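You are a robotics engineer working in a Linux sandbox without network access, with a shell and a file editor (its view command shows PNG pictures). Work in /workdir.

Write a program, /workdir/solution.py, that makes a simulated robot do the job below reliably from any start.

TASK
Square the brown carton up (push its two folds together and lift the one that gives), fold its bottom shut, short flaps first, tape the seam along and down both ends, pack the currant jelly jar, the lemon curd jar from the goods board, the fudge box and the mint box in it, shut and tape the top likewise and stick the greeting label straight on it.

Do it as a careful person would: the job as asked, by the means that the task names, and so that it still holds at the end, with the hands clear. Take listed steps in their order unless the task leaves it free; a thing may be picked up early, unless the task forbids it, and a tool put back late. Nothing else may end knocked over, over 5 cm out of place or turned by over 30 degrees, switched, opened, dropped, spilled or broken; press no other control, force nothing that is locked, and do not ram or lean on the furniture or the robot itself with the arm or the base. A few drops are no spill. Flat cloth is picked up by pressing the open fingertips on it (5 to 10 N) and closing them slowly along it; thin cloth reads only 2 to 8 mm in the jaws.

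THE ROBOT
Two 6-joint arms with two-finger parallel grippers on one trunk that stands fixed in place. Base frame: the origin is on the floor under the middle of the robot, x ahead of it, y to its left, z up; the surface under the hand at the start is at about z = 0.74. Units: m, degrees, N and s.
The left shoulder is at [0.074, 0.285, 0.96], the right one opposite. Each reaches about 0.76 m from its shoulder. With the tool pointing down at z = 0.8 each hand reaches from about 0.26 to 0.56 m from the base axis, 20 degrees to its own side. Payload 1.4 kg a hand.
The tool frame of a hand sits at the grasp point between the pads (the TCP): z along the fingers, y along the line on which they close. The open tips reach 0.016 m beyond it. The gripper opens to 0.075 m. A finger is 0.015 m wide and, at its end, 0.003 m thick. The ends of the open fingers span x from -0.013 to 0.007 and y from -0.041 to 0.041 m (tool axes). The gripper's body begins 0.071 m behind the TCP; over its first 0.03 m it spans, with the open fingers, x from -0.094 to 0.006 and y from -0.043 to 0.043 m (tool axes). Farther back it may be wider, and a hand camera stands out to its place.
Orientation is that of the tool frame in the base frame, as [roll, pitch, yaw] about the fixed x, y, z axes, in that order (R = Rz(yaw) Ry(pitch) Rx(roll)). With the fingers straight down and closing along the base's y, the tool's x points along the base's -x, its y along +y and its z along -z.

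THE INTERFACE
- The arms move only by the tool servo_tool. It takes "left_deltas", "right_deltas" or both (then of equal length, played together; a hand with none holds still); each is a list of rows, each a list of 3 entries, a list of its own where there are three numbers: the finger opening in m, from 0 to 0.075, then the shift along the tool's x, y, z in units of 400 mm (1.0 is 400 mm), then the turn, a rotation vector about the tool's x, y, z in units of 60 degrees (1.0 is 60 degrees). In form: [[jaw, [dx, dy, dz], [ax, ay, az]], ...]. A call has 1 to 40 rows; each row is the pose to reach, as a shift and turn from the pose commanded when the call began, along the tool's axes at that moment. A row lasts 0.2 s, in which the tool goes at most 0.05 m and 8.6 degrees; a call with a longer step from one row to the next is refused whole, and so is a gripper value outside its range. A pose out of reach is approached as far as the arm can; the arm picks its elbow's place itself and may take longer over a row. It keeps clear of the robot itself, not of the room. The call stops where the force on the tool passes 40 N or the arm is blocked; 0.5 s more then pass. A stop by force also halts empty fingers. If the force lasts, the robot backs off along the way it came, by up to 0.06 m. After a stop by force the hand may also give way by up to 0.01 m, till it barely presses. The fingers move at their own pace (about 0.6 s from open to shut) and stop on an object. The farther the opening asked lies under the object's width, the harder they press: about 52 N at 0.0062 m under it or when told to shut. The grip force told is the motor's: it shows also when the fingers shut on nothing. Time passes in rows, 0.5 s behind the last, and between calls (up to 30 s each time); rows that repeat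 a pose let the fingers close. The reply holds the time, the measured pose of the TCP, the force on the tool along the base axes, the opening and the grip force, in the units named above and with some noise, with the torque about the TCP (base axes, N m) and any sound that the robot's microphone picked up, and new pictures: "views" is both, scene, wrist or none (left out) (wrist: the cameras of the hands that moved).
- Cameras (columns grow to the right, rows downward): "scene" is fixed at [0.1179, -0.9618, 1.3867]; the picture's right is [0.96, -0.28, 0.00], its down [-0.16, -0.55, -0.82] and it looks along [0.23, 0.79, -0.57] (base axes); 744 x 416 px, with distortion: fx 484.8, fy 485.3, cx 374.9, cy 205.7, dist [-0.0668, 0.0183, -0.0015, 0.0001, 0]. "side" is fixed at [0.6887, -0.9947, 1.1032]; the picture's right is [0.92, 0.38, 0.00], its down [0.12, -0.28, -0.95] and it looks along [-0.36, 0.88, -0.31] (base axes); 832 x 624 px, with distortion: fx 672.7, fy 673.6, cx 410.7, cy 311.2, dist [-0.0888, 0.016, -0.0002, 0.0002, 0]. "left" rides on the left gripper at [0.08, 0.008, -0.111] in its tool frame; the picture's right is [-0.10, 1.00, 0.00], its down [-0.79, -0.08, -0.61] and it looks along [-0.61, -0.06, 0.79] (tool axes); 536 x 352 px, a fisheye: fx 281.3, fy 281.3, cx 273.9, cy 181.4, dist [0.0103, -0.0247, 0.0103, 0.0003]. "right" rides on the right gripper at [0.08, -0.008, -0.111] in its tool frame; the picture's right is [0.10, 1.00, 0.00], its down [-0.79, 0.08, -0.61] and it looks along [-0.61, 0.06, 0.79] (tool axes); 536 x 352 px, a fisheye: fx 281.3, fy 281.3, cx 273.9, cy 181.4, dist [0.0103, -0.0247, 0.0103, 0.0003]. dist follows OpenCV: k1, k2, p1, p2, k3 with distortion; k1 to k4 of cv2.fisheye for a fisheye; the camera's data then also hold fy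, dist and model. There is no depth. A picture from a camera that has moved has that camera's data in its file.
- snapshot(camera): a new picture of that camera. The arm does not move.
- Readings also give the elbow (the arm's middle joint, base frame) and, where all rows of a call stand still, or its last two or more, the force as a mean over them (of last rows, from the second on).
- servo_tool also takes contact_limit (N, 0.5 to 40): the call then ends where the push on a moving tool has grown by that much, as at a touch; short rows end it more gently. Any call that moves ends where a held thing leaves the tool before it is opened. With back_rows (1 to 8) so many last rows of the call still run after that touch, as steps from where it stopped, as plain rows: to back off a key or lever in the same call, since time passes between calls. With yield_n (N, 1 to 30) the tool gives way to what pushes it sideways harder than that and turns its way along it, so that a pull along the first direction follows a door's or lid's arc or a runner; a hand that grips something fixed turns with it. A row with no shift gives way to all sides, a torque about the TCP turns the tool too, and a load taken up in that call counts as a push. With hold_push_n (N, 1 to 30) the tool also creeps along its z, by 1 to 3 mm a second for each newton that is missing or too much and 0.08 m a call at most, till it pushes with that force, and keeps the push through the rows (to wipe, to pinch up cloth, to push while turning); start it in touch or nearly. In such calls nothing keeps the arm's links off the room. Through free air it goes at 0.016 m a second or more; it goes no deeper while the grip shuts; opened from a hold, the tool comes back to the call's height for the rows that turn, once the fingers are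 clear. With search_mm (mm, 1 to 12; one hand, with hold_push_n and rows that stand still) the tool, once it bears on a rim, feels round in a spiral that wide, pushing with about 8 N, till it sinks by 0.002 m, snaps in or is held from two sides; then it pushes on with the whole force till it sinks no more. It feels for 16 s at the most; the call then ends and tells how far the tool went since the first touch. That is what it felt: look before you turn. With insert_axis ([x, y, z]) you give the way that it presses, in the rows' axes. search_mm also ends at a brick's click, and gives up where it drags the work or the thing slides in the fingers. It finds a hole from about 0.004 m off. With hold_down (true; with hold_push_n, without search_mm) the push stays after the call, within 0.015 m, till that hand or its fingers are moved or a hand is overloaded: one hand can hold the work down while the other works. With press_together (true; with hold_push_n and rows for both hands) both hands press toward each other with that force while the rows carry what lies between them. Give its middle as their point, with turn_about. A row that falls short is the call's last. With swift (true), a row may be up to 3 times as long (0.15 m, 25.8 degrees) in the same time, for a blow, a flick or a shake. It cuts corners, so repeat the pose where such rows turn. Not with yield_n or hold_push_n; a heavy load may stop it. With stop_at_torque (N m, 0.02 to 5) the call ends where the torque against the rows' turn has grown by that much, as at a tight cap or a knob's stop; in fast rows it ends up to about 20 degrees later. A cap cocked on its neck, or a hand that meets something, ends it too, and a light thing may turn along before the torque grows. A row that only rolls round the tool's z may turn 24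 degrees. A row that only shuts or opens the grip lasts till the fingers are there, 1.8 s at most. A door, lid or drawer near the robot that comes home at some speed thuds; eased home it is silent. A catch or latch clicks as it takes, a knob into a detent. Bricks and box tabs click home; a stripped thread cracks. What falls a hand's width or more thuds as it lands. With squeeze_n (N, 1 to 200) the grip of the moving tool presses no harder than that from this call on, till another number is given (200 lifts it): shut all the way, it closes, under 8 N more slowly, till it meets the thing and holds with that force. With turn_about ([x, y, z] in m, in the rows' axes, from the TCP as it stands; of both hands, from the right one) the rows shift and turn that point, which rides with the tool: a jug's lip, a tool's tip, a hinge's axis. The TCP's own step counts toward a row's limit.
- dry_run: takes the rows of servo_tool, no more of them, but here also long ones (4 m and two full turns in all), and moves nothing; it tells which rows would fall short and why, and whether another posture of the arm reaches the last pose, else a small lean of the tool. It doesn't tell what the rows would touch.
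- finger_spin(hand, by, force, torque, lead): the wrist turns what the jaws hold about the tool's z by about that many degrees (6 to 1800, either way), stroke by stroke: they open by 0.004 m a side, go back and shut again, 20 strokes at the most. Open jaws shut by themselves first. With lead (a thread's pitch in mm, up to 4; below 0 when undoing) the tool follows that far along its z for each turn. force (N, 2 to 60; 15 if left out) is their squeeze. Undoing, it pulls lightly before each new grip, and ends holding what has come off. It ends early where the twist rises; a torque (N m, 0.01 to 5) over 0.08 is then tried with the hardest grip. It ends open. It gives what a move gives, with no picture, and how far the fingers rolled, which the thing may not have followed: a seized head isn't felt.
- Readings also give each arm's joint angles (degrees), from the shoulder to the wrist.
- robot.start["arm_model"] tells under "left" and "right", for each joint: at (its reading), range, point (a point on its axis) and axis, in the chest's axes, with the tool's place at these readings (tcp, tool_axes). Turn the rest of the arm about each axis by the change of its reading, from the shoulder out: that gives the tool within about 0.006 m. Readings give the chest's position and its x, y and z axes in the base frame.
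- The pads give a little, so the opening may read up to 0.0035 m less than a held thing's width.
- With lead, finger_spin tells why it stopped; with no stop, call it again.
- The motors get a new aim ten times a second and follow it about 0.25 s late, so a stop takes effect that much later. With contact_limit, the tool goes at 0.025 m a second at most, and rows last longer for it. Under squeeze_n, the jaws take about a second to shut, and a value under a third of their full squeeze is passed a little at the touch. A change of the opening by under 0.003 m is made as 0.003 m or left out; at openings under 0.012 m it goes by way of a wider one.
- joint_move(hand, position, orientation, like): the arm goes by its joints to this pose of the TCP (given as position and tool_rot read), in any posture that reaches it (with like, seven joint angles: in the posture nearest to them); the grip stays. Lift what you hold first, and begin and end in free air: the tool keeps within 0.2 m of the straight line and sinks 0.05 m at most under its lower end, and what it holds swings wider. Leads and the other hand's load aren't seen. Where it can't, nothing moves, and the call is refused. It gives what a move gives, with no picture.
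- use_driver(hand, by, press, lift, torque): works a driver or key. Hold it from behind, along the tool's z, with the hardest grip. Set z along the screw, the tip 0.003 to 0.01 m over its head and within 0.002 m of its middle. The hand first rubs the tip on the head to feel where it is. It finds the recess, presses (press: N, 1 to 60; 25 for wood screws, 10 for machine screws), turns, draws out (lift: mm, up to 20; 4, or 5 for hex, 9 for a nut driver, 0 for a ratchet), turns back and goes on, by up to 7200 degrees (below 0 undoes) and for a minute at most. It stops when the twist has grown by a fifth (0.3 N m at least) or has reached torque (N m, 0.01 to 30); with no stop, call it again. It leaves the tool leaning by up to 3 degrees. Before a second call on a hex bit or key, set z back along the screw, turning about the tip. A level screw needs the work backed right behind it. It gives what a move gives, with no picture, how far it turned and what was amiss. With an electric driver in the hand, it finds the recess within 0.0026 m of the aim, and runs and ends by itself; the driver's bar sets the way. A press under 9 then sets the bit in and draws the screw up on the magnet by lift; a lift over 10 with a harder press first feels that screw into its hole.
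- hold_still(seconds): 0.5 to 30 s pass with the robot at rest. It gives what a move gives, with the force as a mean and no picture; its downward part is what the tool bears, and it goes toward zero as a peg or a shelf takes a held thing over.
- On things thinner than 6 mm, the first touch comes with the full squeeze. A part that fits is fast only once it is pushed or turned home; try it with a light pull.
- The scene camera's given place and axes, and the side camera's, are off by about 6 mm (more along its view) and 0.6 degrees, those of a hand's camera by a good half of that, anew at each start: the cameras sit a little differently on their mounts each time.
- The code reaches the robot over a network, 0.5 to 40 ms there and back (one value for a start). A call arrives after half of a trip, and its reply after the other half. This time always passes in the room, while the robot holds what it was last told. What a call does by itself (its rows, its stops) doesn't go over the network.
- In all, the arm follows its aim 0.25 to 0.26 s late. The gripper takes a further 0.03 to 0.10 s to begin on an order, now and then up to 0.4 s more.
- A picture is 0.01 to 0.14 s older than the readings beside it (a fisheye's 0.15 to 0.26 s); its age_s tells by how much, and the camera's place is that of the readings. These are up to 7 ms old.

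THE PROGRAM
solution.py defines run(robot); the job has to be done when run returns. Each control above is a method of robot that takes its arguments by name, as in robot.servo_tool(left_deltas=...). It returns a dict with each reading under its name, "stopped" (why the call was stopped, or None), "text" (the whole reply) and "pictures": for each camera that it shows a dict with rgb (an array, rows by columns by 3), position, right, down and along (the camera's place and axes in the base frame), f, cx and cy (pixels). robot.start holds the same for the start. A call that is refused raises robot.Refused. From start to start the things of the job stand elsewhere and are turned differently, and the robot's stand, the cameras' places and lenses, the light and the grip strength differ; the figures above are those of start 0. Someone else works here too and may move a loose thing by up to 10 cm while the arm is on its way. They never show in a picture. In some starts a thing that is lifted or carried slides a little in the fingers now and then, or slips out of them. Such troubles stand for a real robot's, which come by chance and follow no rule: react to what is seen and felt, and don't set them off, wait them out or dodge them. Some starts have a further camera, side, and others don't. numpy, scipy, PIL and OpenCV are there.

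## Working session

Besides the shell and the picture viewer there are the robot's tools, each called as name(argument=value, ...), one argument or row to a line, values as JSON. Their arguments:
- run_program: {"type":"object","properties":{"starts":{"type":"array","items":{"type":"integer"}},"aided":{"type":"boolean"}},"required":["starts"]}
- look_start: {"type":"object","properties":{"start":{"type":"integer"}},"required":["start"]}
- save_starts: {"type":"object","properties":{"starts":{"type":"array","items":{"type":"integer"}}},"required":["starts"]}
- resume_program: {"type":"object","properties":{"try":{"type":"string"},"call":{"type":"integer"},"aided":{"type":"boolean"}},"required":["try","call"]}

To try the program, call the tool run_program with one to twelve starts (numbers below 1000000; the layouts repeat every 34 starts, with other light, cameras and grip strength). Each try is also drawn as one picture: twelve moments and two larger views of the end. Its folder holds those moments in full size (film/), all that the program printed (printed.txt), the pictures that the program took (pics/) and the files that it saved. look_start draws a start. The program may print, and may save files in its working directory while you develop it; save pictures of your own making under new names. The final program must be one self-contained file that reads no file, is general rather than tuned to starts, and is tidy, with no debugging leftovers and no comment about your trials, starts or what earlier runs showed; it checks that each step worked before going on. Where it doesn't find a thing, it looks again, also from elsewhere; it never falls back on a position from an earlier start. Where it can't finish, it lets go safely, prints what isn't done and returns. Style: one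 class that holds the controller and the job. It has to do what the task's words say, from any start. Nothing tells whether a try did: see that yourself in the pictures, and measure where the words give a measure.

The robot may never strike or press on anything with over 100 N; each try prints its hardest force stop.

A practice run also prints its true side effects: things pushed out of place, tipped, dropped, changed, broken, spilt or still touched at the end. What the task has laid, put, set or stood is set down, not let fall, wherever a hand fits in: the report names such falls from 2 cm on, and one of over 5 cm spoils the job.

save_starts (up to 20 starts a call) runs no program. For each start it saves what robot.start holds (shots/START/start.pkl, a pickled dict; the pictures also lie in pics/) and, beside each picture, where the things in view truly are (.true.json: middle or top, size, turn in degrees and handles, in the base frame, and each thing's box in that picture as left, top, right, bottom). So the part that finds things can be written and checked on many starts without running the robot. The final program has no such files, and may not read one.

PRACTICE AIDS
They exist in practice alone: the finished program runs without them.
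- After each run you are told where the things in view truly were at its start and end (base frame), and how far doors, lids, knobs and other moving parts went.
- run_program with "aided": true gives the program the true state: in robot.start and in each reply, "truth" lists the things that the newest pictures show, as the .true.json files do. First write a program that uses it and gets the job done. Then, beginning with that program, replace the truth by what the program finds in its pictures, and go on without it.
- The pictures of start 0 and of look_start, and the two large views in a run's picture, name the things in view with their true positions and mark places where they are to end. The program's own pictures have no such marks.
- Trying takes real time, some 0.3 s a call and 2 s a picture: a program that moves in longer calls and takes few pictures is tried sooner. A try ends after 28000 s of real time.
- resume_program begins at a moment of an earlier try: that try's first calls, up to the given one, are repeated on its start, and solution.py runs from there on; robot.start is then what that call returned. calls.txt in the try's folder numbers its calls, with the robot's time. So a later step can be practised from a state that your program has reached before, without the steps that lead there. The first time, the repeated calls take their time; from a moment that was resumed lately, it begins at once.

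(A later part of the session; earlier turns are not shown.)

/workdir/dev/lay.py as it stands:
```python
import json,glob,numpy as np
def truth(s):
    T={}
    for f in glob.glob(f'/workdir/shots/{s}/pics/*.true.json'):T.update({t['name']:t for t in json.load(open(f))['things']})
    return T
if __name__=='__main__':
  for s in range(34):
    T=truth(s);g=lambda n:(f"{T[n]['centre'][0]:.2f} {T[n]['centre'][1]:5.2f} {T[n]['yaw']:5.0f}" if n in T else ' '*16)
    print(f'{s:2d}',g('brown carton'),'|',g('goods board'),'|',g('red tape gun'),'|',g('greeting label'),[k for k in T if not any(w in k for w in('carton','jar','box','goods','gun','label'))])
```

```bash
cd /workdir; cat src/78_turn.py; grep -v "^   \[" runs/093_start88/printed.txt | head -30 | cut -c1-200; grep -n "tack\|TROUB\|^   \[" runs/093_start87/log.txt | sed -n '/^5[0-9][0-9]\|^6[0-9][0-9]/p' | cut -c1-260 | head -50
```

```text
    # ------------------------------------------------------------------ moving the taped carton

    def plan_pinch(self, middles, alongs, half=0.11):
        """Fingertip poses on two opposite walls, leaning enough to grip, that follow the point between them."""
        plan = SimpleNamespace(worth=np.inf, tools={}, middles=middles, alongs=alongs)
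        turn, roll, lean = options(np.arange(-90, 91, 7.5), [1, -1], np.radians([48, 53]))
        bulk = block(pose(np.mean(middles, 0), aim(UP, alongs[len(alongs) // 2])), [2 * half - 0.004, 0.3, 0.26])
        for hand in HANDS:
            inward = SIDE[hand] * np.array(alongs)
            down = spin(0, turn) @ -UP
            axes = aim(np.outer(np.cos(lean), EX) + np.sin(lean)[:, None] * down, roll[:, None] * np.cross(down, EX))
            tools = tip_at(middles - half * inward, aim(UP, inward) @ axes[:, None])
            before, after = (shifted(tools[:, [k]], -0.018 * inward[k]) for k in (0, -1))
            tools = np.concatenate([before, tools, after], 1)
            best, worth = self.choose(hand, tools, 0.00002 * np.abs(turn) + 0.02 * lean, 0.01, jaw=0, skip=FINGERTIPS,
                                      ignore=("carton",) + self.packed, other=False, extra=[bulk])
            plan.tools[hand], plan.worth = tools[best], min(plan.worth, worth)
        return plan

    def pinch(self, plan):
        """Press a fingertip on each of two walls and move the carton by them."""
        tools, middles, alongs = self.feasible(plan, "hold the carton by its walls").tools, plan.middles, plan.alongs
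        self.make_way("left", tools["left"])
        for hand in HANDS:
            self.go(hand, tools[hand][0], 0)
        self.settle(*HANDS)
        self.line(*(tools[h][1] for h in HANDS), speed=0.02)
        self.lean(**{h: 7 * SIDE[h] * alongs[0] for h in HANDS})
        ways, push = {h: [] for h in HANDS}, {h: [] for h in HANDS}
        for k, h in itertools.product(range(1, len(middles)), HANDS):
            count = max(self.row_count(*way[k:k + 2], 0.04, 35) for way in tools.values())
            lift = 0.5 * UP * (middles[k][2] > middles[k - 1][2] - 0.001)
            friction = 0.3 * len(self.packed) * unit((tools[h][k + 1] - tools[h][k])[:3, 3] + 1e-9)
            for t in np.minimum(np.arange(1, count + 3) / count, 1):
                ways[h].append(blend(*tools[h][k:k + 2], t))
                push[h].append(7 * SIDE[h] * unit(alongs[k - 1] * (1 - t) + alongs[k] * t) + lift + friction)
        self.line(*(ways[h] + ways[h][-1:] * 4 for h in HANDS),
                  push={h: push[h] + list(np.linspace(push[h][-1], 0, 5)[1:]) for h in HANDS})
        self.line(*(tools[h][-1] for h in HANDS), speed=0.04)

    def shove(self, target):
        """Slide the standing carton toward a frame, turning it by 30 degrees at most."""
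        frame = self.at["carton"]
        turn = np.clip(wrap(heading(target[:3, 0]) - heading(frame[:3, 0]), 180), -30, 30)
        goal = pose(np.r_[target[:2, 3], frame[2, 3]], spin(2, turn) @ frame[:3, :3])
        plans = []
        for share, (axis, half) in itertools.product((1, 0.7, 0.4), ((0, 0.11), (1, 0.08))):
            if abs(frame[2, axis]) < 0.2:
                way = np.array([blend(frame, goal, t * share) for t in (0, 0.5, 1)])
                along = unit(way[:, :3, axis] * np.sign(frame[1, axis]) * [1, 1, 0])
                plan = self.plan_pinch(way[:, :3, 3] - 0.02 * abs(frame[2, 2]) * UP, along, half)
                plans.append((min(plan.worth, 0.002) + 0.015 * share - 0.001 * axis, plan, way[-1]))
        _, plan, goal = max(plans, key=lambda entry: entry[0])
        self.pinch(plan)
        self.inspect(goal)

    @staticmethod
    def tipped(frame, quarters):
        """The frame of the carton with a shut bottom after quarter turns about its seam."""
        axes = frame[:3, :3] @ spin(0, 90 * quarters)
        return pose(np.r_[frame[:2, 3], TABLE + (RIM, WIDTH / 2 + CARD, SHUT)[round(axes[2, 2]) + 1]], axes)

    def turn_over(self):
        """Stand the carton on its bottom: lifted by its ends off the middle, it tips over one edge after another."""
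        for attempt in range(7):
            frame, home = self.at["carton"], self.work_places("top")[0][0]
            if frame[2, 2] > 0.9:
                return self.bring("top")
            along = unit(frame[:3, 0] * np.sign(frame[1, 0]) * [1, 1, 0])
            if frame[2, 2] < -0.9:
                onward, pivot, edge, carry = np.cross(along, UP), (-0.052, -0.008), (WIDTH / 2 + CARD, -RIM), 0.08
            else:
                onward, pivot, edge, carry = -frame[:3, 2], (-0.038, -0.022), (SHUT, -WIDTH / 2 - CARD), 0.045
            arm = np.subtract(edge, pivot)
            start = frame[:3, 3] + pivot[0] * onward + pivot[1] * UP
            high, low = TABLE + np.hypot(*arm) + 0.01, TABLE + arm[0]
            way = [(0, start[2]), ((carry - 0.05) / 2, high), (carry - 0.05, high), (carry, (high + low) / 2),
                   (carry, low - 0.002)]
            middles = np.array([np.r_[start[:2] + ahead * onward[:2], z] for ahead, z in way])
            plan = self.plan_pinch(middles, [along] * len(way))
            if plan.worth < 0.003 or np.linalg.norm((frame - home)[:2, 3]) > 0.08:
                self.shove(pose(home[:3, 3], spin(2, 112)))
                continue
            self.pinch(plan)
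            quarter = round(np.cross(UP, onward) @ frame[:3, 0])
            frame = shifted(frame, (carry + pivot[0] - pivot[1]) * onward)
            self.inspect(self.tipped(frame, quarter), otherwise=[self.tipped(frame, k * quarter) for k in (0, 2, 3)])
        raise RuntimeError("the carton does not turn over")
[29] 36s flat [378 -224 746] -64 err [-3 4 -0] [-0 -0 0] shear 88/88 fit 0.00 
[41] 92s drag(2) [372 -224 746] -109 err [-3 2 -0] [-0 -0 0] shear 88/88 fit 0.39 
[52] 119s drag(2) [362 -266 746] -124 err [-4 1 -0] [-0 0 -0] shear 88/88 fit 0.49 
[63] 146s drag(2) [367 -271 746] -122 err [-3 2 -0] [-0 0 -0] shear 88/88 fit 0.49 
[79] 175s drag(5) [372 -279 746] -119 err [-4 2 -0] [-0 0 -0] shear 88/88 fit 0.47 
[90] 201s drag(2) [382 -291 746] -116 err [-3 2 -0] [-0 0 0] shear 88/88 fit 0.42 
[122] 263s pin_and_swing(2) [413 -233 818] -116 err [-3 2 -0] [0 0 1] shear 8/8 fit 0.55 
[136] 301s carry(2) [387 -205 867] 123 err [-2 2 1] [-0 -0 0] shear -2/-1 fit 0.63 
[221] 522s shove(2) [371 -217 867] 131 err [-3 2 1] [-0 -0 -0] shear 0/0 fit 0.61 bl84/87 br84/87 bf44/44 bb44/44
[224] 532s confirm tape gun 1 fit 0.27 NO err[-22 33] 14
[227] 535s found tape gun [440 -555] err [2 4] 1
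[252] 582s gauge n321 hub [-0 -1 -2] turn 1.0 roller [-0 -1 -3] truth centre[-4 5 -1] handle[-130 -19 26]
[323] 709s tape(2) [371 -218 867] 132 err [-3 2 1] [-0 0 0] shear 0/0 fit 0.54 bl90/90 br90/90 bf90/90 bb90/90
[333] 736s shove(2) [377 -289 867] 124 err [-3 2 1] [-0 0 0] shear 0/0 fit 0.53 bl90/90 br90/90 bf90/90 bb90/90
[345] 765s shove(2) [382 -333 867] 121 err [-2 2 1] [0 -0 1] shear 0/0 fit 0.55 bl90/90 br90/90 bf90/90 bb90/90
[345] 765s TROUBLE turning it over RuntimeError('the arms cannot hold the carton by its walls') ['turn_over:2189', 'shove:2161', 'pinch:2129', 'feasible:627']
[355] 787s recover(2) [384 -334 867] 121 err [-1 2 1] [0 -0 1] shear 0/0 fit 0.65 bl90/90 br90/90 bf90/90 bb90/90
[355] 787s TROUBLE turning it over RuntimeError('the arms cannot hold the carton by its walls') ['turn_over:2189', 'shove:2161', 'pinch:2129', 'feasible:627']
[365] 807s recover(2) [383 -334 867] 121 err [-1 1 1] [0 -0 0] shear 0/0 fit 0.52 bl90/90 br90/90 bf90/90 bb90/90
[365] 807s TROUBLE turning it over RuntimeError('the arms cannot hold the carton by its walls') ['turn_over:2189', 'shove:2161', 'pinch:2129', 'feasible:627']
[375] 830s recover(2) [383 -334 867] 121 err [-1 1 1] [0 -0 0] shear 0/0 fit 0.53 bl90/90 br90/90 bf90/90 bb90/90
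[375] 830s TROUBLE turning it over RuntimeError('the arms cannot hold the carton by its walls') ['turn_over:2189', 'shove:2161', 'pinch:2129', 'feasible:627']
[385] 854s recover(2) [383 -334 867] 121 err [-2 1 1] [0 -0 0] shear 0/0 fit 0.57 bl90/90 br90/90 bf90/90 bb90/90
[385] 854s TROUBLE turning it over RuntimeError('the arms cannot hold the carton by its walls') ['turn_over:2189', 'shove:2161', 'pinch:2129', 'feasible:627']
[395] 877s recover(2) [383 -333 867] 121 err [-1 2 1] [0 -0 1] shear 0/0 fit 0.56 bl90/90 br90/90 bf90/90 bb90/90
[395] 877s TROUBLE turning it over RuntimeError('the arms cannot hold the carton by its walls') ['turn_over:2189', 'shove:2161', 'pinch:2129', 'feasible:627']
[405] 901s recover(2) [383 -333 867] 121 err [-2 2 1] [0 -0 1] shear 0/0 fit 0.56 bl90/90 br90/90 bf90/90 bb90/90
[405] 901s TROUBLE turning it over RuntimeError('the arms cannot hold the carton by its walls') ['turn_over:2189', 'shove:2161', 'pinch:2129', 'feasible:627']
[415] 925s recover(2) [383 -334 867] 121 err [-1 2 1] [0 -0 0] shear 0/0 fit 0.59 bl90/90 br90/90 bf90/90 bb90/90
[415] 925s TROUBLE turning it over RuntimeError('the arms cannot hold the carton by its walls') ['turn_over:2189', 'shove:2161', 'pinch:2129', 'feasible:627']
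529:[600] 1342s tack:2026 l[396 -142 925] e[-5 0 -0] o7/1 r0 w74.9 
530:[603] 1348s tack:2028 l[402 -142 874] e[1 0 8] o63/10 r1 w74.9 F[-1 1 8] q[0 4 2 5 -0 0] 
531:   [604] stopped in row 8 (left hand): the arm was blocked (hand on something outside); the commanded pose is now the measured one [] [0.3, 0.1, 0.7] [-0.1, 0.3, -3.1]
532:[606] 1352s tack:2030 l[417 -162 887] e[3 -3 6] o7/1 r1 w26.2 STOP None
533:[606] 1352s TROUBLE taping its top RuntimeError('the flaps do not go down') ['<lambda>:2399', 'tape:2092', 'tack:2032']
556:[632] 1406s tack:2026 l[401 -144 923] e[0 -2 -3] o3/1 r0 w74.9 
557:[635] 1412s tack:2028 l[402 -140 874] e[1 1 8] o54/9 r1 w74.9 F[-3 2 6] q[0 3 2 4 0 0] 
558:[636] 1414s tack:2030 l[407 -148 868] e[6 -7 21] o69/12 r4 w26.2 F[-1 1 8] q[0 3 2 7 -0 0] 
559:[636] 1414s TROUBLE taping its top RuntimeError('the flaps do not go down') ['<lambda>:2399', 'tape:2092', 'tack:2032']
582:[661] 1464s tack:2026 l[398 -144 927] e[-2 -2 1] o3/1 r0 w74.9 
583:[664] 1470s tack:2028 l[400 -142 873] e[0 -0 8] o54/9 r1 w74.9 F[-3 4 7] q[0 3 1 4 -0 0] 
584:[665] 1473s tack:2030 l[407 -149 869] e[6 -7 21] o69/12 r4 w25.9 F[-0 0 8] q[0 4 1 7 -0 -0] 
585:[665] 1473s TROUBLE taping its top RuntimeError('the flaps do not go down') ['<lambda>:2399', 'tape:2092', 'tack:2032']
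608:[690] 1523s tack:2026 l[400 -142 926] e[-1 -1 0] o3/0 r0 w74.9 
609:[691] 1525s tack:2028 l[402 -144 873] e[1 -3 7] o57/9 r1 w74.9 F[1 0 6] q[-0 3 2 5 -0 0] 
610:[692] 1528s tack:2030 l[406 -150 868] e[6 -9 20] o72/12 r4 w26.2 F[-0 0 8] q[-0 3 2 7 -0 0] 
611:[692] 1528s TROUBLE taping its top RuntimeError('the flaps do not go down') ['<lambda>:2399', 'tape:2092', 'tack:2032']
634:[718] 1581s tack:2026 l[397 -142 928] e[-3 -1 3] o5/0 r0 w74.9 
635:[720] 1585s tack:2028 l[401 -142 873] e[1 -1 7] o57/9 r1 w74.9 F[-3 3 8] q[0 3 2 5 -0 0] 
636:[721] 1587s tack:2030 l[406 -150 867] e[6 -9 20] o71/12 r4 w26.2 F[-2 1 7] q[-0 3 2 7 -0 0] 
637:[722] 1594s tack:2035 r[505 -238 1070] e[2 0 -0] o34/8 r0 w21.8 
639:[724] 1595s tack:2035 r[503 -258 881] e[3 0 0] o35/8 r0 w21.8 
641:   [726] None ['heard: rip'] [0.2, 0.2, 6.1] [1.5, -0.1, 1.0]
644:   [728] None ['heard: rip, rip'] [0.2, -0.8, 6.3] [3.8, -1.9, 3.1]
647:   [730] None ['heard: snap'] [-0.9, 0.6, 6.8] [-4.7, 1.7, -8.2]
648:[730] 1608s tack:2037 r[512 -270 951] e[1 0 3] o36/9 r0 w21.8 snap 
649:[731] 1609s tack:2038 l[398 -142 852] e[-2 -1 -6] o11/0 r0 w26.2 
650:[732] 1610s tack:2039 l[399 -142 901] e[-1 -1 -5] o11/1 r1 w26.2 
659:   [742] None ['heard: rip'] [-1.2, 2.7, 11.7] [4.6, -3.4, -3.8]
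663:   [745] None ['heard: rip'] [-1.3, 2.1, 11.1] [3.4, -2.3, -6.5]
667:   [748] None ['heard: rip'] [0.4, 1.5, 11.4] [1.4, -1.6, -5.6]
677:   [757] None ['heard: rip'] [4.3, -1.5, 0.5] [-1.0, 0.2, 1.5]
680:   [759] None ['heard: rip, rip, rip, rip'] [4.2, -1.0, 1.1] [4.0, 0.7, 1.8]
681:   [760] None ['heard: rip, rip, rip, rip, rip'] [3.5, -1.5, 0.4] [-0.5, -2.5, 1.8]
691:   [769] None ['heard: rip'] [3.3, -0.8, 11.0] [-3.6, 3.5, -3.8]
695:   [772] None ['heard: rip'] [1.6, -0.1, 10.0] [-0.6, 2.5, -4.4]
699:   [775] None ['heard: rip'] [1.1, 0.6, 10.0] [-1.1, 1.9, -2.4]
```

View /workdir/runs/093_start88/film.png

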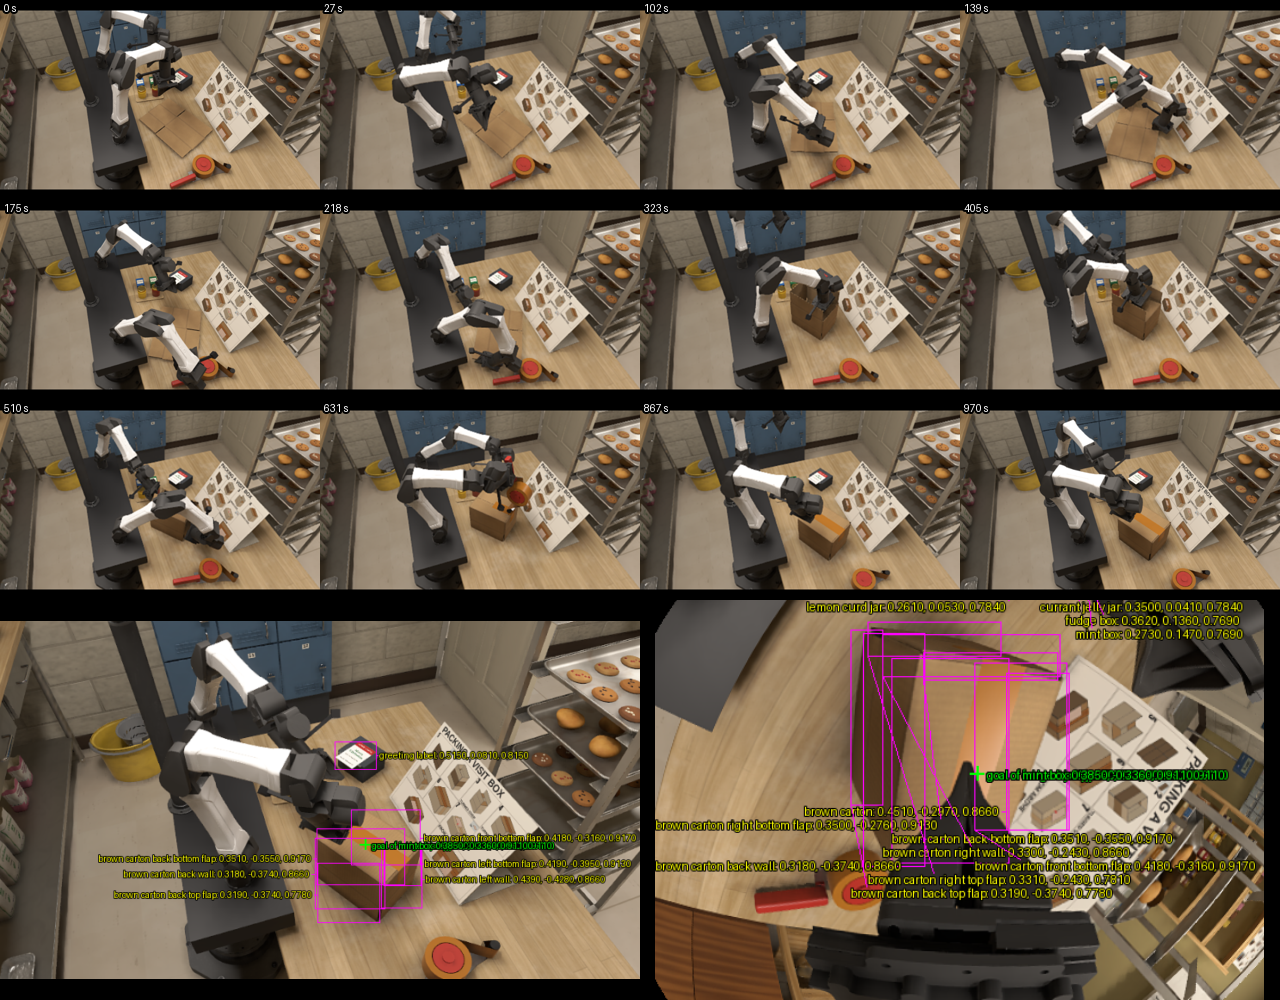

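```bash
cd /workdir; cat dev/onpaper.py dev/paper.py; ls tmp/room*.pkl shots | tr '\n' ' '; ls runs/*/room.pkl | wc -l
```

```text
import sys;sys.path.insert(0,'/workdir/dev')
from paper import *
import traceback
class Paper(X):
    def __getattribute__(s,k):
        v=object.__getattribute__(s,k)
        if k.startswith('plan_') :
            def f(*a,**kw):
                p=v(*a,**kw)
                if sys._getframe(1).f_code.co_name not in('squaring_place','plan_packing','shove','<listcomp>') and not s.quiet:k=='plan_pinch' or s.out.append(f"{k[5:9]}{getattr(p,'hand',' ')[0].strip().upper()}{p.worth*1e3:.0f}")
                return p
            return f
        return v
    quiet=False
    def look_around(s):pass
    def inspect(s,expected,*a,**k):s.note('carton',expected);s.rest(*HANDS);return expected
    def size_up(s,views,frame,*a,**k):return frame,1
    def locate(s,name,*a):return s.at[name]
    def snap(s,n):return None
    def lookout(s,*a,**k):return None
    def route(s,*a,**k):
        t=time.process_time()
        try:return super().route(*a,**k)
        finally:
            t=time.process_time()-t;f=sys._getframe(2)
            if t>3:s.out.append(f'(route {t:.0f}s {f.f_code.co_name}:{f.f_lineno})');pickle.dump(({x:y for x,y in s.__dict__.items() if x!='robot'},a,k),open(f'/workdir/tmp/route{f.f_lineno}.pkl','wb'))
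    def confirm(s,views,name,frame,*a):return frame
    def grip(s,hand,jaw,*a,**k):
        super().grip(hand,jaw,*a,**k);f=sys._getframe(1).f_code.co_name;return sys._getframe(1).f_locals['width'] if f=='grasp' else .003
    def roll(s,*a,**k):super().roll(*a,**k);return ['rip']*3
    def mark_gun(s):pass
    def gauge_gun(s):s.bearing['right']=place(s.load['right'].frame,ROLLER)
    def line(s,left=None,right=None,**k):
        for h,p in zip(HANDS,(left,right)):
            if p is not None:
                m=s.solve(h,np.reshape(p,(-1,4,4)))[1].min()
                if m<1.5:f=sys._getframe(1);f=f.f_back if f.f_code.co_name in('roll','leave') and f.f_back.f_code.co_name!='roll' else f.f_back.f_back if f.f_code.co_name=='roll' else f;s.out.append(f'<{h[0]}{m:.0f}@{f.f_lineno}>')
        return super().line(left,right,**k)
    def stamp(s,*a):super().stamp(*a);s.sounds.append('rip');return True
    def miss(s,h):return 0*UP
    def pinch(s,p):s.out.append(f'P{p.worth*1e3:.0f}@{heading(p.alongs[0]):.0f}>{heading(p.alongs[-1]):.0f}');super().pinch(p)
    fake=.003
    def drag(s,t):s.out.append('drag');super().drag(t)
def go(n):
    b=Paper(Dry(n));layout(b,n);b.out=[];t=time.time()
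    try:
        for name,step in b.steps():step();b.out.append('|')
    except Exception as e:b.out.append(f"FAILED {e!r} {[f'{f.name}:{f.lineno}' for f in traceback.extract_tb(e.__traceback__)[1:]]}")
    print(n,b.at['carton'][:2,3].round(2),*b.out,f"{b.reply['time']:.0f}s/{time.time()-t:.0f}s",flush=True)
import faulthandler
for n in map(int,sys.argv[1:]):faulthandler.dump_traceback_later(240,exit=True);go(n)
"the job on paper: truth instead of pictures, an ideal robot without contacts"
import sys;sys.path.insert(0,'/workdir/dev')
from exp import *
from lay import truth
import time
TN={'tape gun':'red tape gun','label':'greeting label','carton':'brown carton'}
def true_frame(T,name):
    t=T[TN.get(name,name)];F=pose(t['centre'],spin(2,t['yaw']))
    F=F@{'tape gun':pose([.0333,.007,0]),'label':pose(matrix=spin(2,90)),'carton':pose([.075,0,0],spin(0,-90))}.get(name,np.eye(4))
    F[2,3]=.748 if name in GOODS else .7461 if name=='carton' else .74;return F
class Dry(Fake):
    class Refused(Exception):pass
    def __init__(s,n):
        super().__init__(n);s.r=dict(s.start);s.r['stopped']=None;s.r['text']=''
    def servo_tool(s,**k):
        s.r=dict(s.r)
        for h in HANDS:
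            rows=k.get(h+'_deltas')
            if not rows:continue
            T=pose(s.r[h+'_position'],Rotation.from_euler('xyz',s.r[h+'_tool_rot'],degrees=True).as_matrix())@pose(np.array(rows[-1][1])*.4,rotation(np.radians(rows[-1][2])*60))
            s.r[h+'_position']=T[:3,3];s.r[h+'_tool_rot']=Rotation.from_matrix(T[:3,:3]).as_euler('xyz',degrees=True);s.r[h+'_width']=rows[-1][0];n=len(rows)
        s.r['time']+=n*.2+.5;return s.r
    def snapshot(s,camera):return s.r
    def hold_still(s,seconds):s.r['time']+=seconds;return s.r
def layout(b,n):
    T={}
    for k in(n,n+34):
        if os.path.exists(f'/workdir/shots/{k}'):T.update(truth(k))
    import glob
    for f in glob.glob('/workdir/runs/06[78]_start*/survey.pkl'):
        if int(f.split('start')[1].split('/')[0])%34==n:
            c=f'/workdir/tmp/T{n}.pkl'
            if not os.path.exists(c):pickle.dump(pickle.load(open(f,'rb'))['T'],open(c,'wb'))
            T.update(pickle.load(open(c,'rb')))
    if 'brown carton' not in T:
        t=T['brown carton inside'];T['brown carton']=dict(centre=np.array(t['top'])+.045*spin(2,t['yaw'])[:,1],yaw=t['yaw'])
    C=true_frame(T,'carton');co=place(C,np.c_[options([-.18,.18],[0],[-.128,.128]).T])
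    if 'red tape gun' not in T:T['red tape gun']=dict(centre=[T['brown carton']['centre'][0]+.05,co[:,1].min()-.14,.77],yaw=0)
    if 'goods board' not in T:T['goods board']=dict(centre=np.mean([T[k]['centre'] for k in GOODS if k in T],0),yaw=T['mint box']['yaw'])
    for name in(*SHAPES,'carton'):b.note(name,true_frame(T,name))
    f=f'/workdir/tmp/room{n}.pkl'
    if os.path.exists(f):r=pickle.load(open(f,'rb'));b.edge,b.obstacles['leaflet']=r['edge'],r['leaflet']
    else:
        b.edge=max(.17,min(co[:,0].min()-.02,b.at['goods board'][0,3]-.13));foot=max(co[:,0].max()+.04,b.at['label'][0,3]+.05)
        b.obstacles['leaflet']=block(pose([foot,b.at['label'][1,3]-.32,.74],spin(1,30))@pose([.05,0,.14]),[.1,.47,.38])
    b.obstacles['table']=brick([b.edge+.5,0,.64],[1,2,.2]);b.right_end=min(b.at['tape gun'][1,3]-.1,-.6)

def draw(b,S=420,extra=()):
    "top view"
    im=np.full((int(.85*S),int(1.25*S),3),255,np.uint8);px=lambda p:np.int32(np.c_[(.45-p[:,1])*S,(.9-p[:,0])*S])
    for k,o in sorted(b.obstacles.items(),key=lambda kv:kv[0]!='table'):
        c=place(o.frame,options([-1,1],[-1,1],[-1,1]).T*o.half)
        if k=='leaflet':
            c=place(o.frame,options(np.linspace(-1,1,30),np.linspace(-1,1,30),np.linspace(-1,1,30)).T*o.half);c=c[(c[:,2]>.74)&(c[:,2]<.76)]
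        if o.rounding:cv2.circle(im,tuple(px(o.frame[None,:3,3])[0].tolist()),int(o.rounding*S),(0,0,200),1)
        else:cv2.polylines(im,[cv2.convexHull(px(c))],True,(0,100,180) if 'carton' in k else (0,0,0),1)
    for p,col in extra:
        for u in px(np.reshape(p,(-1,3))):cv2.circle(im,tuple(u.tolist()),2,col,-1)
    return im
tmp/room0.pkl tmp/room1.pkl tmp/room10.pkl tmp/room18.pkl tmp/room2.pkl tmp/room23.pkl tmp/room27.pkl tmp/room3.pkl tmp/room32.pkl tmp/room6.pkl  shots: 0 1 10 11 12 13 14 15 16 17 18 19 2 20 21 22 23 24 25 26 27 28 29 3 30 31 32 33 34 35 4 5 6 7 8 9 49
```

```bash
cd /workdir; cat src/80_pack.py src/82_label.py; sed -n 95,230p src/10_kin.py
```

```text
    # ------------------------------------------------------------------ packing

    def size(self, name):
        """Width, length and height of one of the goods as it is to stand in the carton."""
        return 2 * (JAR if name.endswith("jar") else self.parts(name))[0].half

    def lies(self, name):
        return self.parts(name) is LYING_JAR

    def plan_taking(self, name, hand, frames, pitch=0, costs=0.0):
        """A hand's best grip from above on one of the goods, at the best of some frames."""
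        jar, (_, length, height) = name.endswith("jar"), self.size(name)
        along = SLOTS[name][-1] * (hand == "right" and length > 0.06)
        level = 0.045 if self.lies(name) else 0.059 if jar else height + 0.002
        grips = (pose(matrix=spin(2, np.arange(0, 360, 15 if jar else 180)))
                 @ pose([0, -along, level], spin(2, 90) @ attitude(0, pitch)))
        tools = (np.array(frames)[:, None] @ grips).reshape(-1, 4, 4)
        best, worth = self.choose(hand, np.stack([backed(tools, 0.06), tools, shifted(tools, 0.03 * UP)], 1),
                                  np.repeat(costs + np.zeros(len(frames)), len(grips)), 0.008, jaw=OPEN,
                                  ignore=[name, "goods board"], other=False)
        return SimpleNamespace(hand=hand, frame=frames[best // len(grips)], grip=grips[best % len(grips)], worth=worth)

    def plan_packing(self, name):
        """The right hand takes the thing upright if it can; else it is first moved, or stood up, to where it can."""
        own = LYING if self.lies(name) else np.eye(4)
        plan = self.plan_taking(name, "right", [self.at[name]])
        if plan.worth > -0.002 and not self.lies(name):
            return SimpleNamespace(hand="right", grip=plan.grip, held=plan.grip, relay=None, worth=plan.worth)
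        x, y, yaw = options(np.arange(max(self.edge + 0.045, 0.26), 0.53, 0.015), np.arange(-0.26, 0.13, 0.015),
                            [0] if name.endswith("jar") else [70, 95, 120])
        spots = np.c_[x, y, 0 * x + TABLE]
        board = self.distance(spots + 0.004 * UP, block(self.at["goods board"], [0.18, 0.18, 1]))
        spots[:, 2] += BOARD * (board < 0)
        room = np.minimum(self.room((spots + 0.03 * UP)[:, None], (name, "goods board")) - 0.035,
                          np.abs(board) + 0.012 * (board < 0))
        costs = 0.3 * np.maximum(np.hypot(x - 0.06, y + 0.3) - 0.43, 0) + np.maximum(0.045 - room, 0) - 0.01 * y
        order = np.argsort(costs)[:80]
        spots = pose(spots[order], spin(2, yaw[order]))
        costs = costs[order] - [max(self.plan_taking(name, "right", [spot]).worth, -0.05) for spot in spots]
        plans = []
        ways = (HANDS, (45, -45, 57, -57)) if self.lies(name) else (["left"], (10, 0, 20, 30, 40))
        for hand, pitch in itertools.product(*ways):
            take = self.plan_taking(name, hand, [self.at[name] @ own], pitch)
            put = self.plan_taking(name, hand, spots, pitch, costs)
            worth = min(take.worth, put.worth, self.plan_taking(name, "right", [put.frame]).worth)
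            plans.append(SimpleNamespace(hand=hand, grip=own @ take.grip, held=take.grip,
                                         relay=put.frame @ put.grip @ inverse(take.grip), worth=worth))
        return max(plans, key=lambda plan: plan.worth)

    def plan_slot(self, name):
        """The right hand's poses over the carton and down in it; the wrist turns only as far as its joints need."""
        x, y, yaw, lean, _ = SLOTS[name]
        carton, turns = self.at["carton"], np.arange(-24, 25, 3)
        width, _, height = self.size(name)
        tool = backed(carton @ pose([x, y, 0], spin(2, yaw + 180) @ spin(0, -lean) @ DOWN), height - 0.042)
        foot = place(tool @ self.load["right"].frame, lattice([-width / 2, width / 2], [0], [0]))
        tool = shifted(tool, (TABLE + 2 * CARD - foot[:, 2].min()) * UP)
        low = tool @ pose(-WRIST_TO_TCP) @ pose(matrix=spin(2, turns)) @ pose(WRIST_TO_TCP)
        tilt = rotation(-0.22 * unit(np.cross(UP, carton[:3, 3] - self.base["right"])))
        inward = 0.4 * (carton - low)[:, :3, 3] * [1, 1, 0]
        high = pose(low[:, :3, 3] + inward + 0.192 * UP, tilt @ aim(-UP, low[:, :3, 0]))
        best, worth = self.choose("right", np.stack([high, shifted(low, 0.09 * UP), low], 1), 0.0004 * np.abs(turns),
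                                  0.01, jaw=0.06, ignore=("carton",) + self.packed, other=False)
        return SimpleNamespace(high=high[best], low=low[best], worth=worth)

    def lower_in(self, name):
        """Set what the right hand bears down in its slot, once the carton is seen to be still in place."""
        slot, carton, width = self.plan_slot(name), self.at["carton"], self.width("right")
        over = shifted(slot.low, 0.09 * UP)
        self.make_way("right", slot.high)
        self.go("right", slot.high, speed=0.18)
        self.inspect(carton)
        if np.abs(self.at["carton"] - carton)[:2, 3].max() > 0.015:
            raise RuntimeError("the carton has been moved")
        self.note("carton", carton)
        self.make_way("right", np.array([over, slot.low]))
        self.line(right=over, speed=0.08)
        self.settle("right")
        self.line(right=shifted(slot.low, 0.012 * UP), speed=0.05)
        self.line(right=shifted(slot.low, -0.003 * UP), speed=0.02, hold=1)
        if self.miss("right")[2] > 0.017:
            self.line(right=[over, slot.high], speed=0.06)
            raise RuntimeError(f"the {name} does not go down into the carton")
        frame = slot.low @ self.load["right"].frame
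        self.load["right"] = None
        self.grip("right", 0, 2)
        self.grip("right", width + 0.008)
        self.packed += (name,)
        self.line(right=[over, shifted(slot.high, -0.02 * UP)], speed=0.08)
        self.note(name, pose(np.r_[frame[:2, 3], TABLE + 2 * CARD], spin(2, heading(frame[:3, 0]))))

    def pack(self, name):
        """Put one of the goods into the carton and see that it stands there."""
        for attempt in range(5):
            if name in self.packed:
                return
            self.bring("top", 0.03, 7)
            plan = self.reach_for(name, lambda: self.feasible(self.plan_packing(name), f"reach the {name}"), OPEN, 0.06)
            hand, tool, (width, length, height) = plan.hand, self.at[name] @ plan.grip, self.size(name)
            if not self.grasp(hand, tool, width + 0.001, 50 if self.lies(name) else 25, 0.06):
                continue
            if self.lies(name):
                self.shapes[name] = SHAPES[name]
            balls = lattice([0], np.array([-1, 1]) * max(length / 2 - 0.025, 0), [0.025, height - 0.022], [0.028])
            self.take(name, hand, inverse(plan.held), 0.22 if name.endswith("jar") else 0.07, balls, (0, 0, height / 2))
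            self.lift(hand, tool, 0.15 if plan.relay is None else 0.04)
            if plan.relay is not None:
                self.put_down(hand, plan.relay, OPEN)
                continue
            self.lower_in(name)
            self.locate(name, "right", 80)
            return self.inspect(self.at["carton"])
        raise RuntimeError(f"the {name} cannot be packed")

    # ------------------------------------------------------------------ the label

    def label_arc(self, angles):
        """Frames of the label, level and along the seam, as the pinched end comes down about the end that is stuck."""
        angles = np.radians(angles)
        shift = np.c_[0.096 - 0.095 * np.cos(angles), 0 * angles - 0.033, 0.095 * np.sin(angles) - 0.0745]
        return self.seam("top") @ pose(matrix=spin(2, 180)) @ pose(shift)

    def plan_label(self):
        """The left hand pinches the end that overhangs the feeder, tilting the sheet about its short axis only."""
        tilt, turn, roll = options([22, 28, 34], np.arange(-50, 51, 10), [1, -1])
        grips = tip_at([-0.039, 0, 0.0745], spin(1, tilt) @ spin(2, turn) @ aim(EX, np.outer(roll, EY)))
        taken = self.at["label"] @ grips
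        tools = np.stack([backed(taken, 0.05), taken] + [frame @ grips for frame in self.label_arc([50, 6])], 1)
        best, worth = self.choose("left", tools, 0.00005 * np.abs(turn) + 0.0002 * np.abs(tilt - 28), 0.006, jaw=0.014,
                                  skip=FINGERTIPS, ignore=["label"], other=False)
        return SimpleNamespace(hand="left", grip=grips[best], worth=worth)

    def peel_label(self):
        """Pinch the label's free end and draw it off its feeder."""
        grip = self.reach_for("label", self.plan_label, 0.03, 0.05).grip
        frame = self.at["label"]
        self.line(left=frame @ grip, speed=0.03)
        self.settle("left")
        self.grip("left", 0, squeeze_n=200)
        self.line(left=frame @ shifted(grip, [-0.03, 0, 0.01]), speed=0.03)
        self.line(left=frame @ shifted(grip, [-0.1, 0, 0.06]), speed=0.05)
        self.take("label", "left", inverse(grip), 0, np.array([(0, 0, 0.05, 0.035), (0.03, 0, 0.02, 0.035)]))

    def dab(self, spot, axes):
        """Press the right fingertips on a spot."""
        self.line(right=[shifted(self.aimed("right"), 0.012 * UP), tip_at(spot + 0.012 * UP, axes)], speed=0.05,
                  push={"right": [0 * UP] * 4})
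        self.line(right=tip_at(spot, axes), speed=0.02)
        self.lean(right=-6 * UP)

    def lay_label(self):
        """Lay the label on the top from its hanging end, pin that down, let go and press the rest on."""
        arc = self.label_arc([52, 45, 35, 25, 15, 6]) @ inverse(self.load["left"].frame)
        self.go("left", shifted(arc[0], 0.015 * UP), speed=0.15)
        self.settle("left")
        self.line(left=arc[1:], speed=0.03)
        self.load["left"] = None
        spots = place(self.label_arc([0])[0], lattice([0.035, *np.linspace(0.049, -0.049, 7)], [0], [0.0745]))
        axes, _ = self.stance("right", spots[:1], cost=0.01 * STANCES[:, 2, 2], enough=0.02, ignore=["carton"],
                              extra=[block(self.at["carton"], [0.217, 0.157, 0.085])])
        self.go("right", tip_at(spots[0] + 0.02 * UP, axes), 0)
        self.settle("right", within=0.004, tries=1)
        self.dab(spots[0], axes)
        self.jaw["left"] = 0.014
        self.line(left=shifted(arc[-1], 0.007 * UP), hold=3)
        self.line(left=shifted(backed(arc[-1], 0.03), 0.012 * UP), speed=0.03)
        self.line(left=shifted(backed(arc[-1], 0.07), 0.03 * UP), speed=0.05)
        self.rest("left")
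        for spot in spots[1:]:
            self.dab(spot, axes)
        self.line(right=shifted(self.aimed("right"), 0.04 * UP), speed=0.05, push={"right": [0 * UP] * 4})

    def stick_label(self):
        """Move the label from its feeder to the carton's top and see that it lies there."""
        self.bring("top", 0.05, 14, True)
        self.rest("right")
        self.peel_label()
        self.lay_label()
        lying, views = self.label_arc([0])[0], []
        for hand in HANDS[::-1] * 2:
            views.append(self.lookout(hand, place(lying, 0.0745 * UP), 0.28, 70, views))
            if self.confirm(views, "label", lying, 0.02) is not None:
                return
        raise RuntimeError("the label is not seen on the carton")

    @staticmethod
    def hand_balls(jaw):
        """Balls (x, y, z, radius in tool axes) that cover the gripper; the fingertips come first."""
        finger = [(0, 0.0015, 0.012, 0.003), (-0.004, 0.0015, 0.004, 0.004), (0.002, 0.002, -0.008, 0.004),
                  (-0.018, 0.002, -0.008, 0.004), (0, 0.003, -0.022, 0.006), (-0.015, 0.003, -0.022, 0.006),
                  (-0.031, 0.003, -0.022, 0.006)]
        finger += [(x, 0.009, -0.04, 0.009) for x in (-0.003, -0.025, -0.047)]
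        finger += [(x, 0.019, -0.058, 0.01) for x in np.linspace(-0.004, -0.084, 5)]
        balls = [(x, s * (jaw / 2 + y), z, r) for x, y, z, r in finger for s in (-1, 1)]
        balls += [(x, y, -0.07, 0.012) for x in np.linspace(-0.006, -0.082, 4) for y in (-0.032, 0, 0.032)]
        balls += [(-0.085, 0, -0.097, 0.015)] + [(-0.044, 0, z, 0.031) for z in (-0.1, -0.13, -0.16)]
        balls += [(x, 0, -0.128, 0.009) for x in (0, 0.02, 0.04, 0.06)] + [(0.087, 0, -0.12, 0.02)]
        return np.array(balls)

    def arm_balls(self, hand, q, jaw=None, skip=0):
        """Centres and radii of balls that cover the hand, its load and the arm."""
        tool, places, turns = self.chain(hand, q)
        local = self.hand_balls(self.jaw[hand] if jaw is None else jaw)[skip:]
        if self.load[hand] is not None:
            local = np.vstack([local, self.load[hand].balls])
        centres = place(tool, local[:, :3])
        shoulder, elbow, wrist, centre = (places[..., i, :] for i in range(1, 5))
        motor = -SIDE[hand] * turns[..., 4, :]
        arm = [(centre + 0.045 * motor, 0.036), (centre + 0.068 * motor, 0.035), (wrist, 0.045),
               ((wrist + centre) / 2, 0.035), (0.35 * shoulder + 0.65 * elbow, 0.04)]
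        crook = elbow + 0.057 * (wrist - elbow) + 0.231 * np.cross(wrist - elbow, turns[..., 2, :])
        arm += [(elbow + across * turns[..., 2, :], 0.052) for across in (-0.015, 0.015)]
        arm += [(crook + (wrist - crook) * t, 0.042) for t in (0, 0.17, 0.34, 0.51, 0.68, 0.85)]
        return (np.concatenate([centres, np.stack([p for p, _ in arm], -2)], -2),
                np.r_[local[:, 3], [r for _, r in arm]])

    @staticmethod
    def distance(points, box):
        p = np.abs((points - box.frame[:3, 3]) @ box.frame[:3, :3]) - box.half
        flat = p[..., :2] + box.rounding
        flat = np.linalg.norm(np.maximum(flat, 0), axis=-1) + np.minimum(flat.max(-1), 0) - box.rounding
        return np.hypot(np.maximum(flat, 0), np.maximum(p[..., 2], 0)) + np.minimum(np.maximum(flat, p[..., 2]), 0)

    def clearance(self, hand, q, jaw=None, skip=0, ignore=(), other=True, extra=()):
        """Least distance of an arm from the obstacles and the other arm; skip leaves out the first balls."""
        centres, radii = self.arm_balls(hand, q, jaw, skip)
        boxes = [box for name, box in self.obstacles.items() if not name.startswith(tuple(ignore))] + list(extra)
        gap = np.min([(self.distance(centres, box) - radii).min(-1) for box in boxes], 0)
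        return gap if other is False else np.minimum(gap, self.apart(hand, centres, radii, other))

    def apart(self, hand, centres, radii, other=True):
        """Least distance of an arm's balls from the other arm, as it stands or at given joint angles."""
        theirs, sizes = self.arm_balls(MATE[hand], self.goal[MATE[hand]] if other is True else other, skip=FINGERTIPS)
        big, large = (radii > 0.009) | (radii < 0.0035), sizes > 0.009
        gaps = np.linalg.norm(centres[..., big, None, :] - theirs[..., None, large, :], axis=-1)
        return (gaps - radii[big, None] - sizes[large]).min((-1, -2)) - 0.01

    def fitting(self, tools, solids, jaw, skip=0):
        """Least distance of the gripper alone from some solids."""
        balls = self.hand_balls(jaw)[skip:]
        centres = place(tools, balls[:, :3])
        return np.min([(self.distance(centres, solid) - balls[:, 3]).min(-1) for solid in solids], 0)

    def choose(self, hand, tools, cost=0.0, enough=0.02, **options):
        """Index and worth (m of clearance, roughly) of the best of several pose sequences [option, step]."""
        q, margin = self.solve(hand, tools)
        margin = margin.min(-1)
        jump = np.degrees(np.abs(np.diff(q, axis=1)).max((1, 2), initial=0))
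        ease = np.minimum(margin - 10, 0) * 0.0012 - 0.2 * (margin < 1.5) - (jump > 120)
        cost, enough = np.broadcast_to(cost, ease.shape), np.broadcast_to(enough, ease.shape)
        hope = ease + enough - cost
        order = np.argsort(-hope)
        best, worth = order[0], -np.inf
        for start in range(0, min(len(order), 1200), 30):
            part = order[start:start + 30]
            if hope[part[0]] <= worth:
                break
            total = ease[part] - cost[part] + np.minimum(self.clearance(hand, q[part], **options).min(-1), enough[part])
            if total.max() > worth:
                best, worth = part[np.argmax(total)], total.max()
        return best, worth + cost[best]

    def stance(self, hand, points, axes=STANCES, cost=0.0, enough=0.015, **options):
        """Of several attitudes, the one in which the shut fingertips best reach a row of points, and its worth."""
        tools = np.stack([tip_at(point, axes) for point in points], 1)
        best, worth = self.choose(hand, tools, cost, enough, **{"jaw": 0, "skip": FINGERTIPS, **options})
        return axes[best], worth

    def route(self, hand, target, **options):
        """Joint-space corners of a clear way from the present goal to the target joints."""
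        ends = np.array([self.goal[hand], target])
        gaps, tips = self.clearance(hand, ends, **options), self.forward(hand, ends)[:, :3, 3]
        low = np.minimum(WORKING_RANGE[:, 0] + self.offset[hand] + [0.05, 0.05, 0.35, 0.05, 0.05, 0.05], ends.min(0))
        high = np.maximum(WORKING_RANGE[:, 1] + self.offset[hand] - 0.05, ends.max(0))
        rng = np.random.default_rng(0)

        def advance(a, b, room):
            """How far the straight way from a to b is clear; close to either end less room will do."""
            q = np.linspace(a, b, int(np.abs(b - a).max() / 0.04) + 2)
            away = np.linalg.norm(self.forward(hand, q)[:, None, :3, 3] - tips, axis=-1)
            want = np.minimum(room, (gaps - 0.002 + 0.15 * away).min(1))
            blocked = np.flatnonzero(self.clearance(hand, q, **options) < want)
            return b if not len(blocked) else q[max(blocked[0] - 2, 0)]

        def backed_off(q, back, up):
            tool = self.forward(hand, q)
            moved, margin = self.solve(hand, shifted(tool, up * UP - back * tool[:3, 2]))
            return moved if margin > 1 else q

        def searched(room):
            steps = [(0, 0.04), (0.04, 0), (0.03, 0.08), (0.1, 0), (0.04, 0.15), (0.06, 0.24)]
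            trees = [[[q]] + [[q, advance(q, backed_off(q, *step), room)] for step in steps] for q in ends]
            for first, last in sorted(itertools.product(*trees), key=lambda ways: len(ways[0]) + len(ways[1])):
                if advance(first[-1], last[-1], room) is last[-1]:
                    return first + last[::-1]
            for turn in range(400):
                wish = np.clip(ends[0] + (ends[1] - ends[0]) * rng.uniform(0, 1, 6) + rng.normal(0, 0.5, 6), low, high)
                for tree in trees[::1 if turn % 2 else -1]:
                    way = min(tree, key=lambda way: np.linalg.norm((way[-1] - wish) * [3, 3, 2, 1, 1, 0.6]))
                    wish, aimed = advance(way[-1], wish, room), wish
                    tree.append(way + [wish])
                if wish is aimed:
                    return trees[0][-1] + trees[1][-1][-2::-1]
            return None

        def tightened(corners, room):
            corners = [q for a, b in zip(corners, corners[1:]) for q in np.linspace(a, b, 5)[:-1]] + corners[-1:]
            way = [corners.pop(0)]
            while corners:
                last = next(i for i, q in reversed(list(enumerate(corners))) if not i or advance(way[-1], q, room) is q)
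                way, corners = way + [corners[last]], corners[last + 1:]
            return way[::-1]

        for room in (0.025, 0.012):
            corners = searched(room)
            if corners:
                for turn in range(4):
                    corners = tightened(corners, room)
                return corners
        raise RuntimeError(f"the {hand} arm has no clear way")
```

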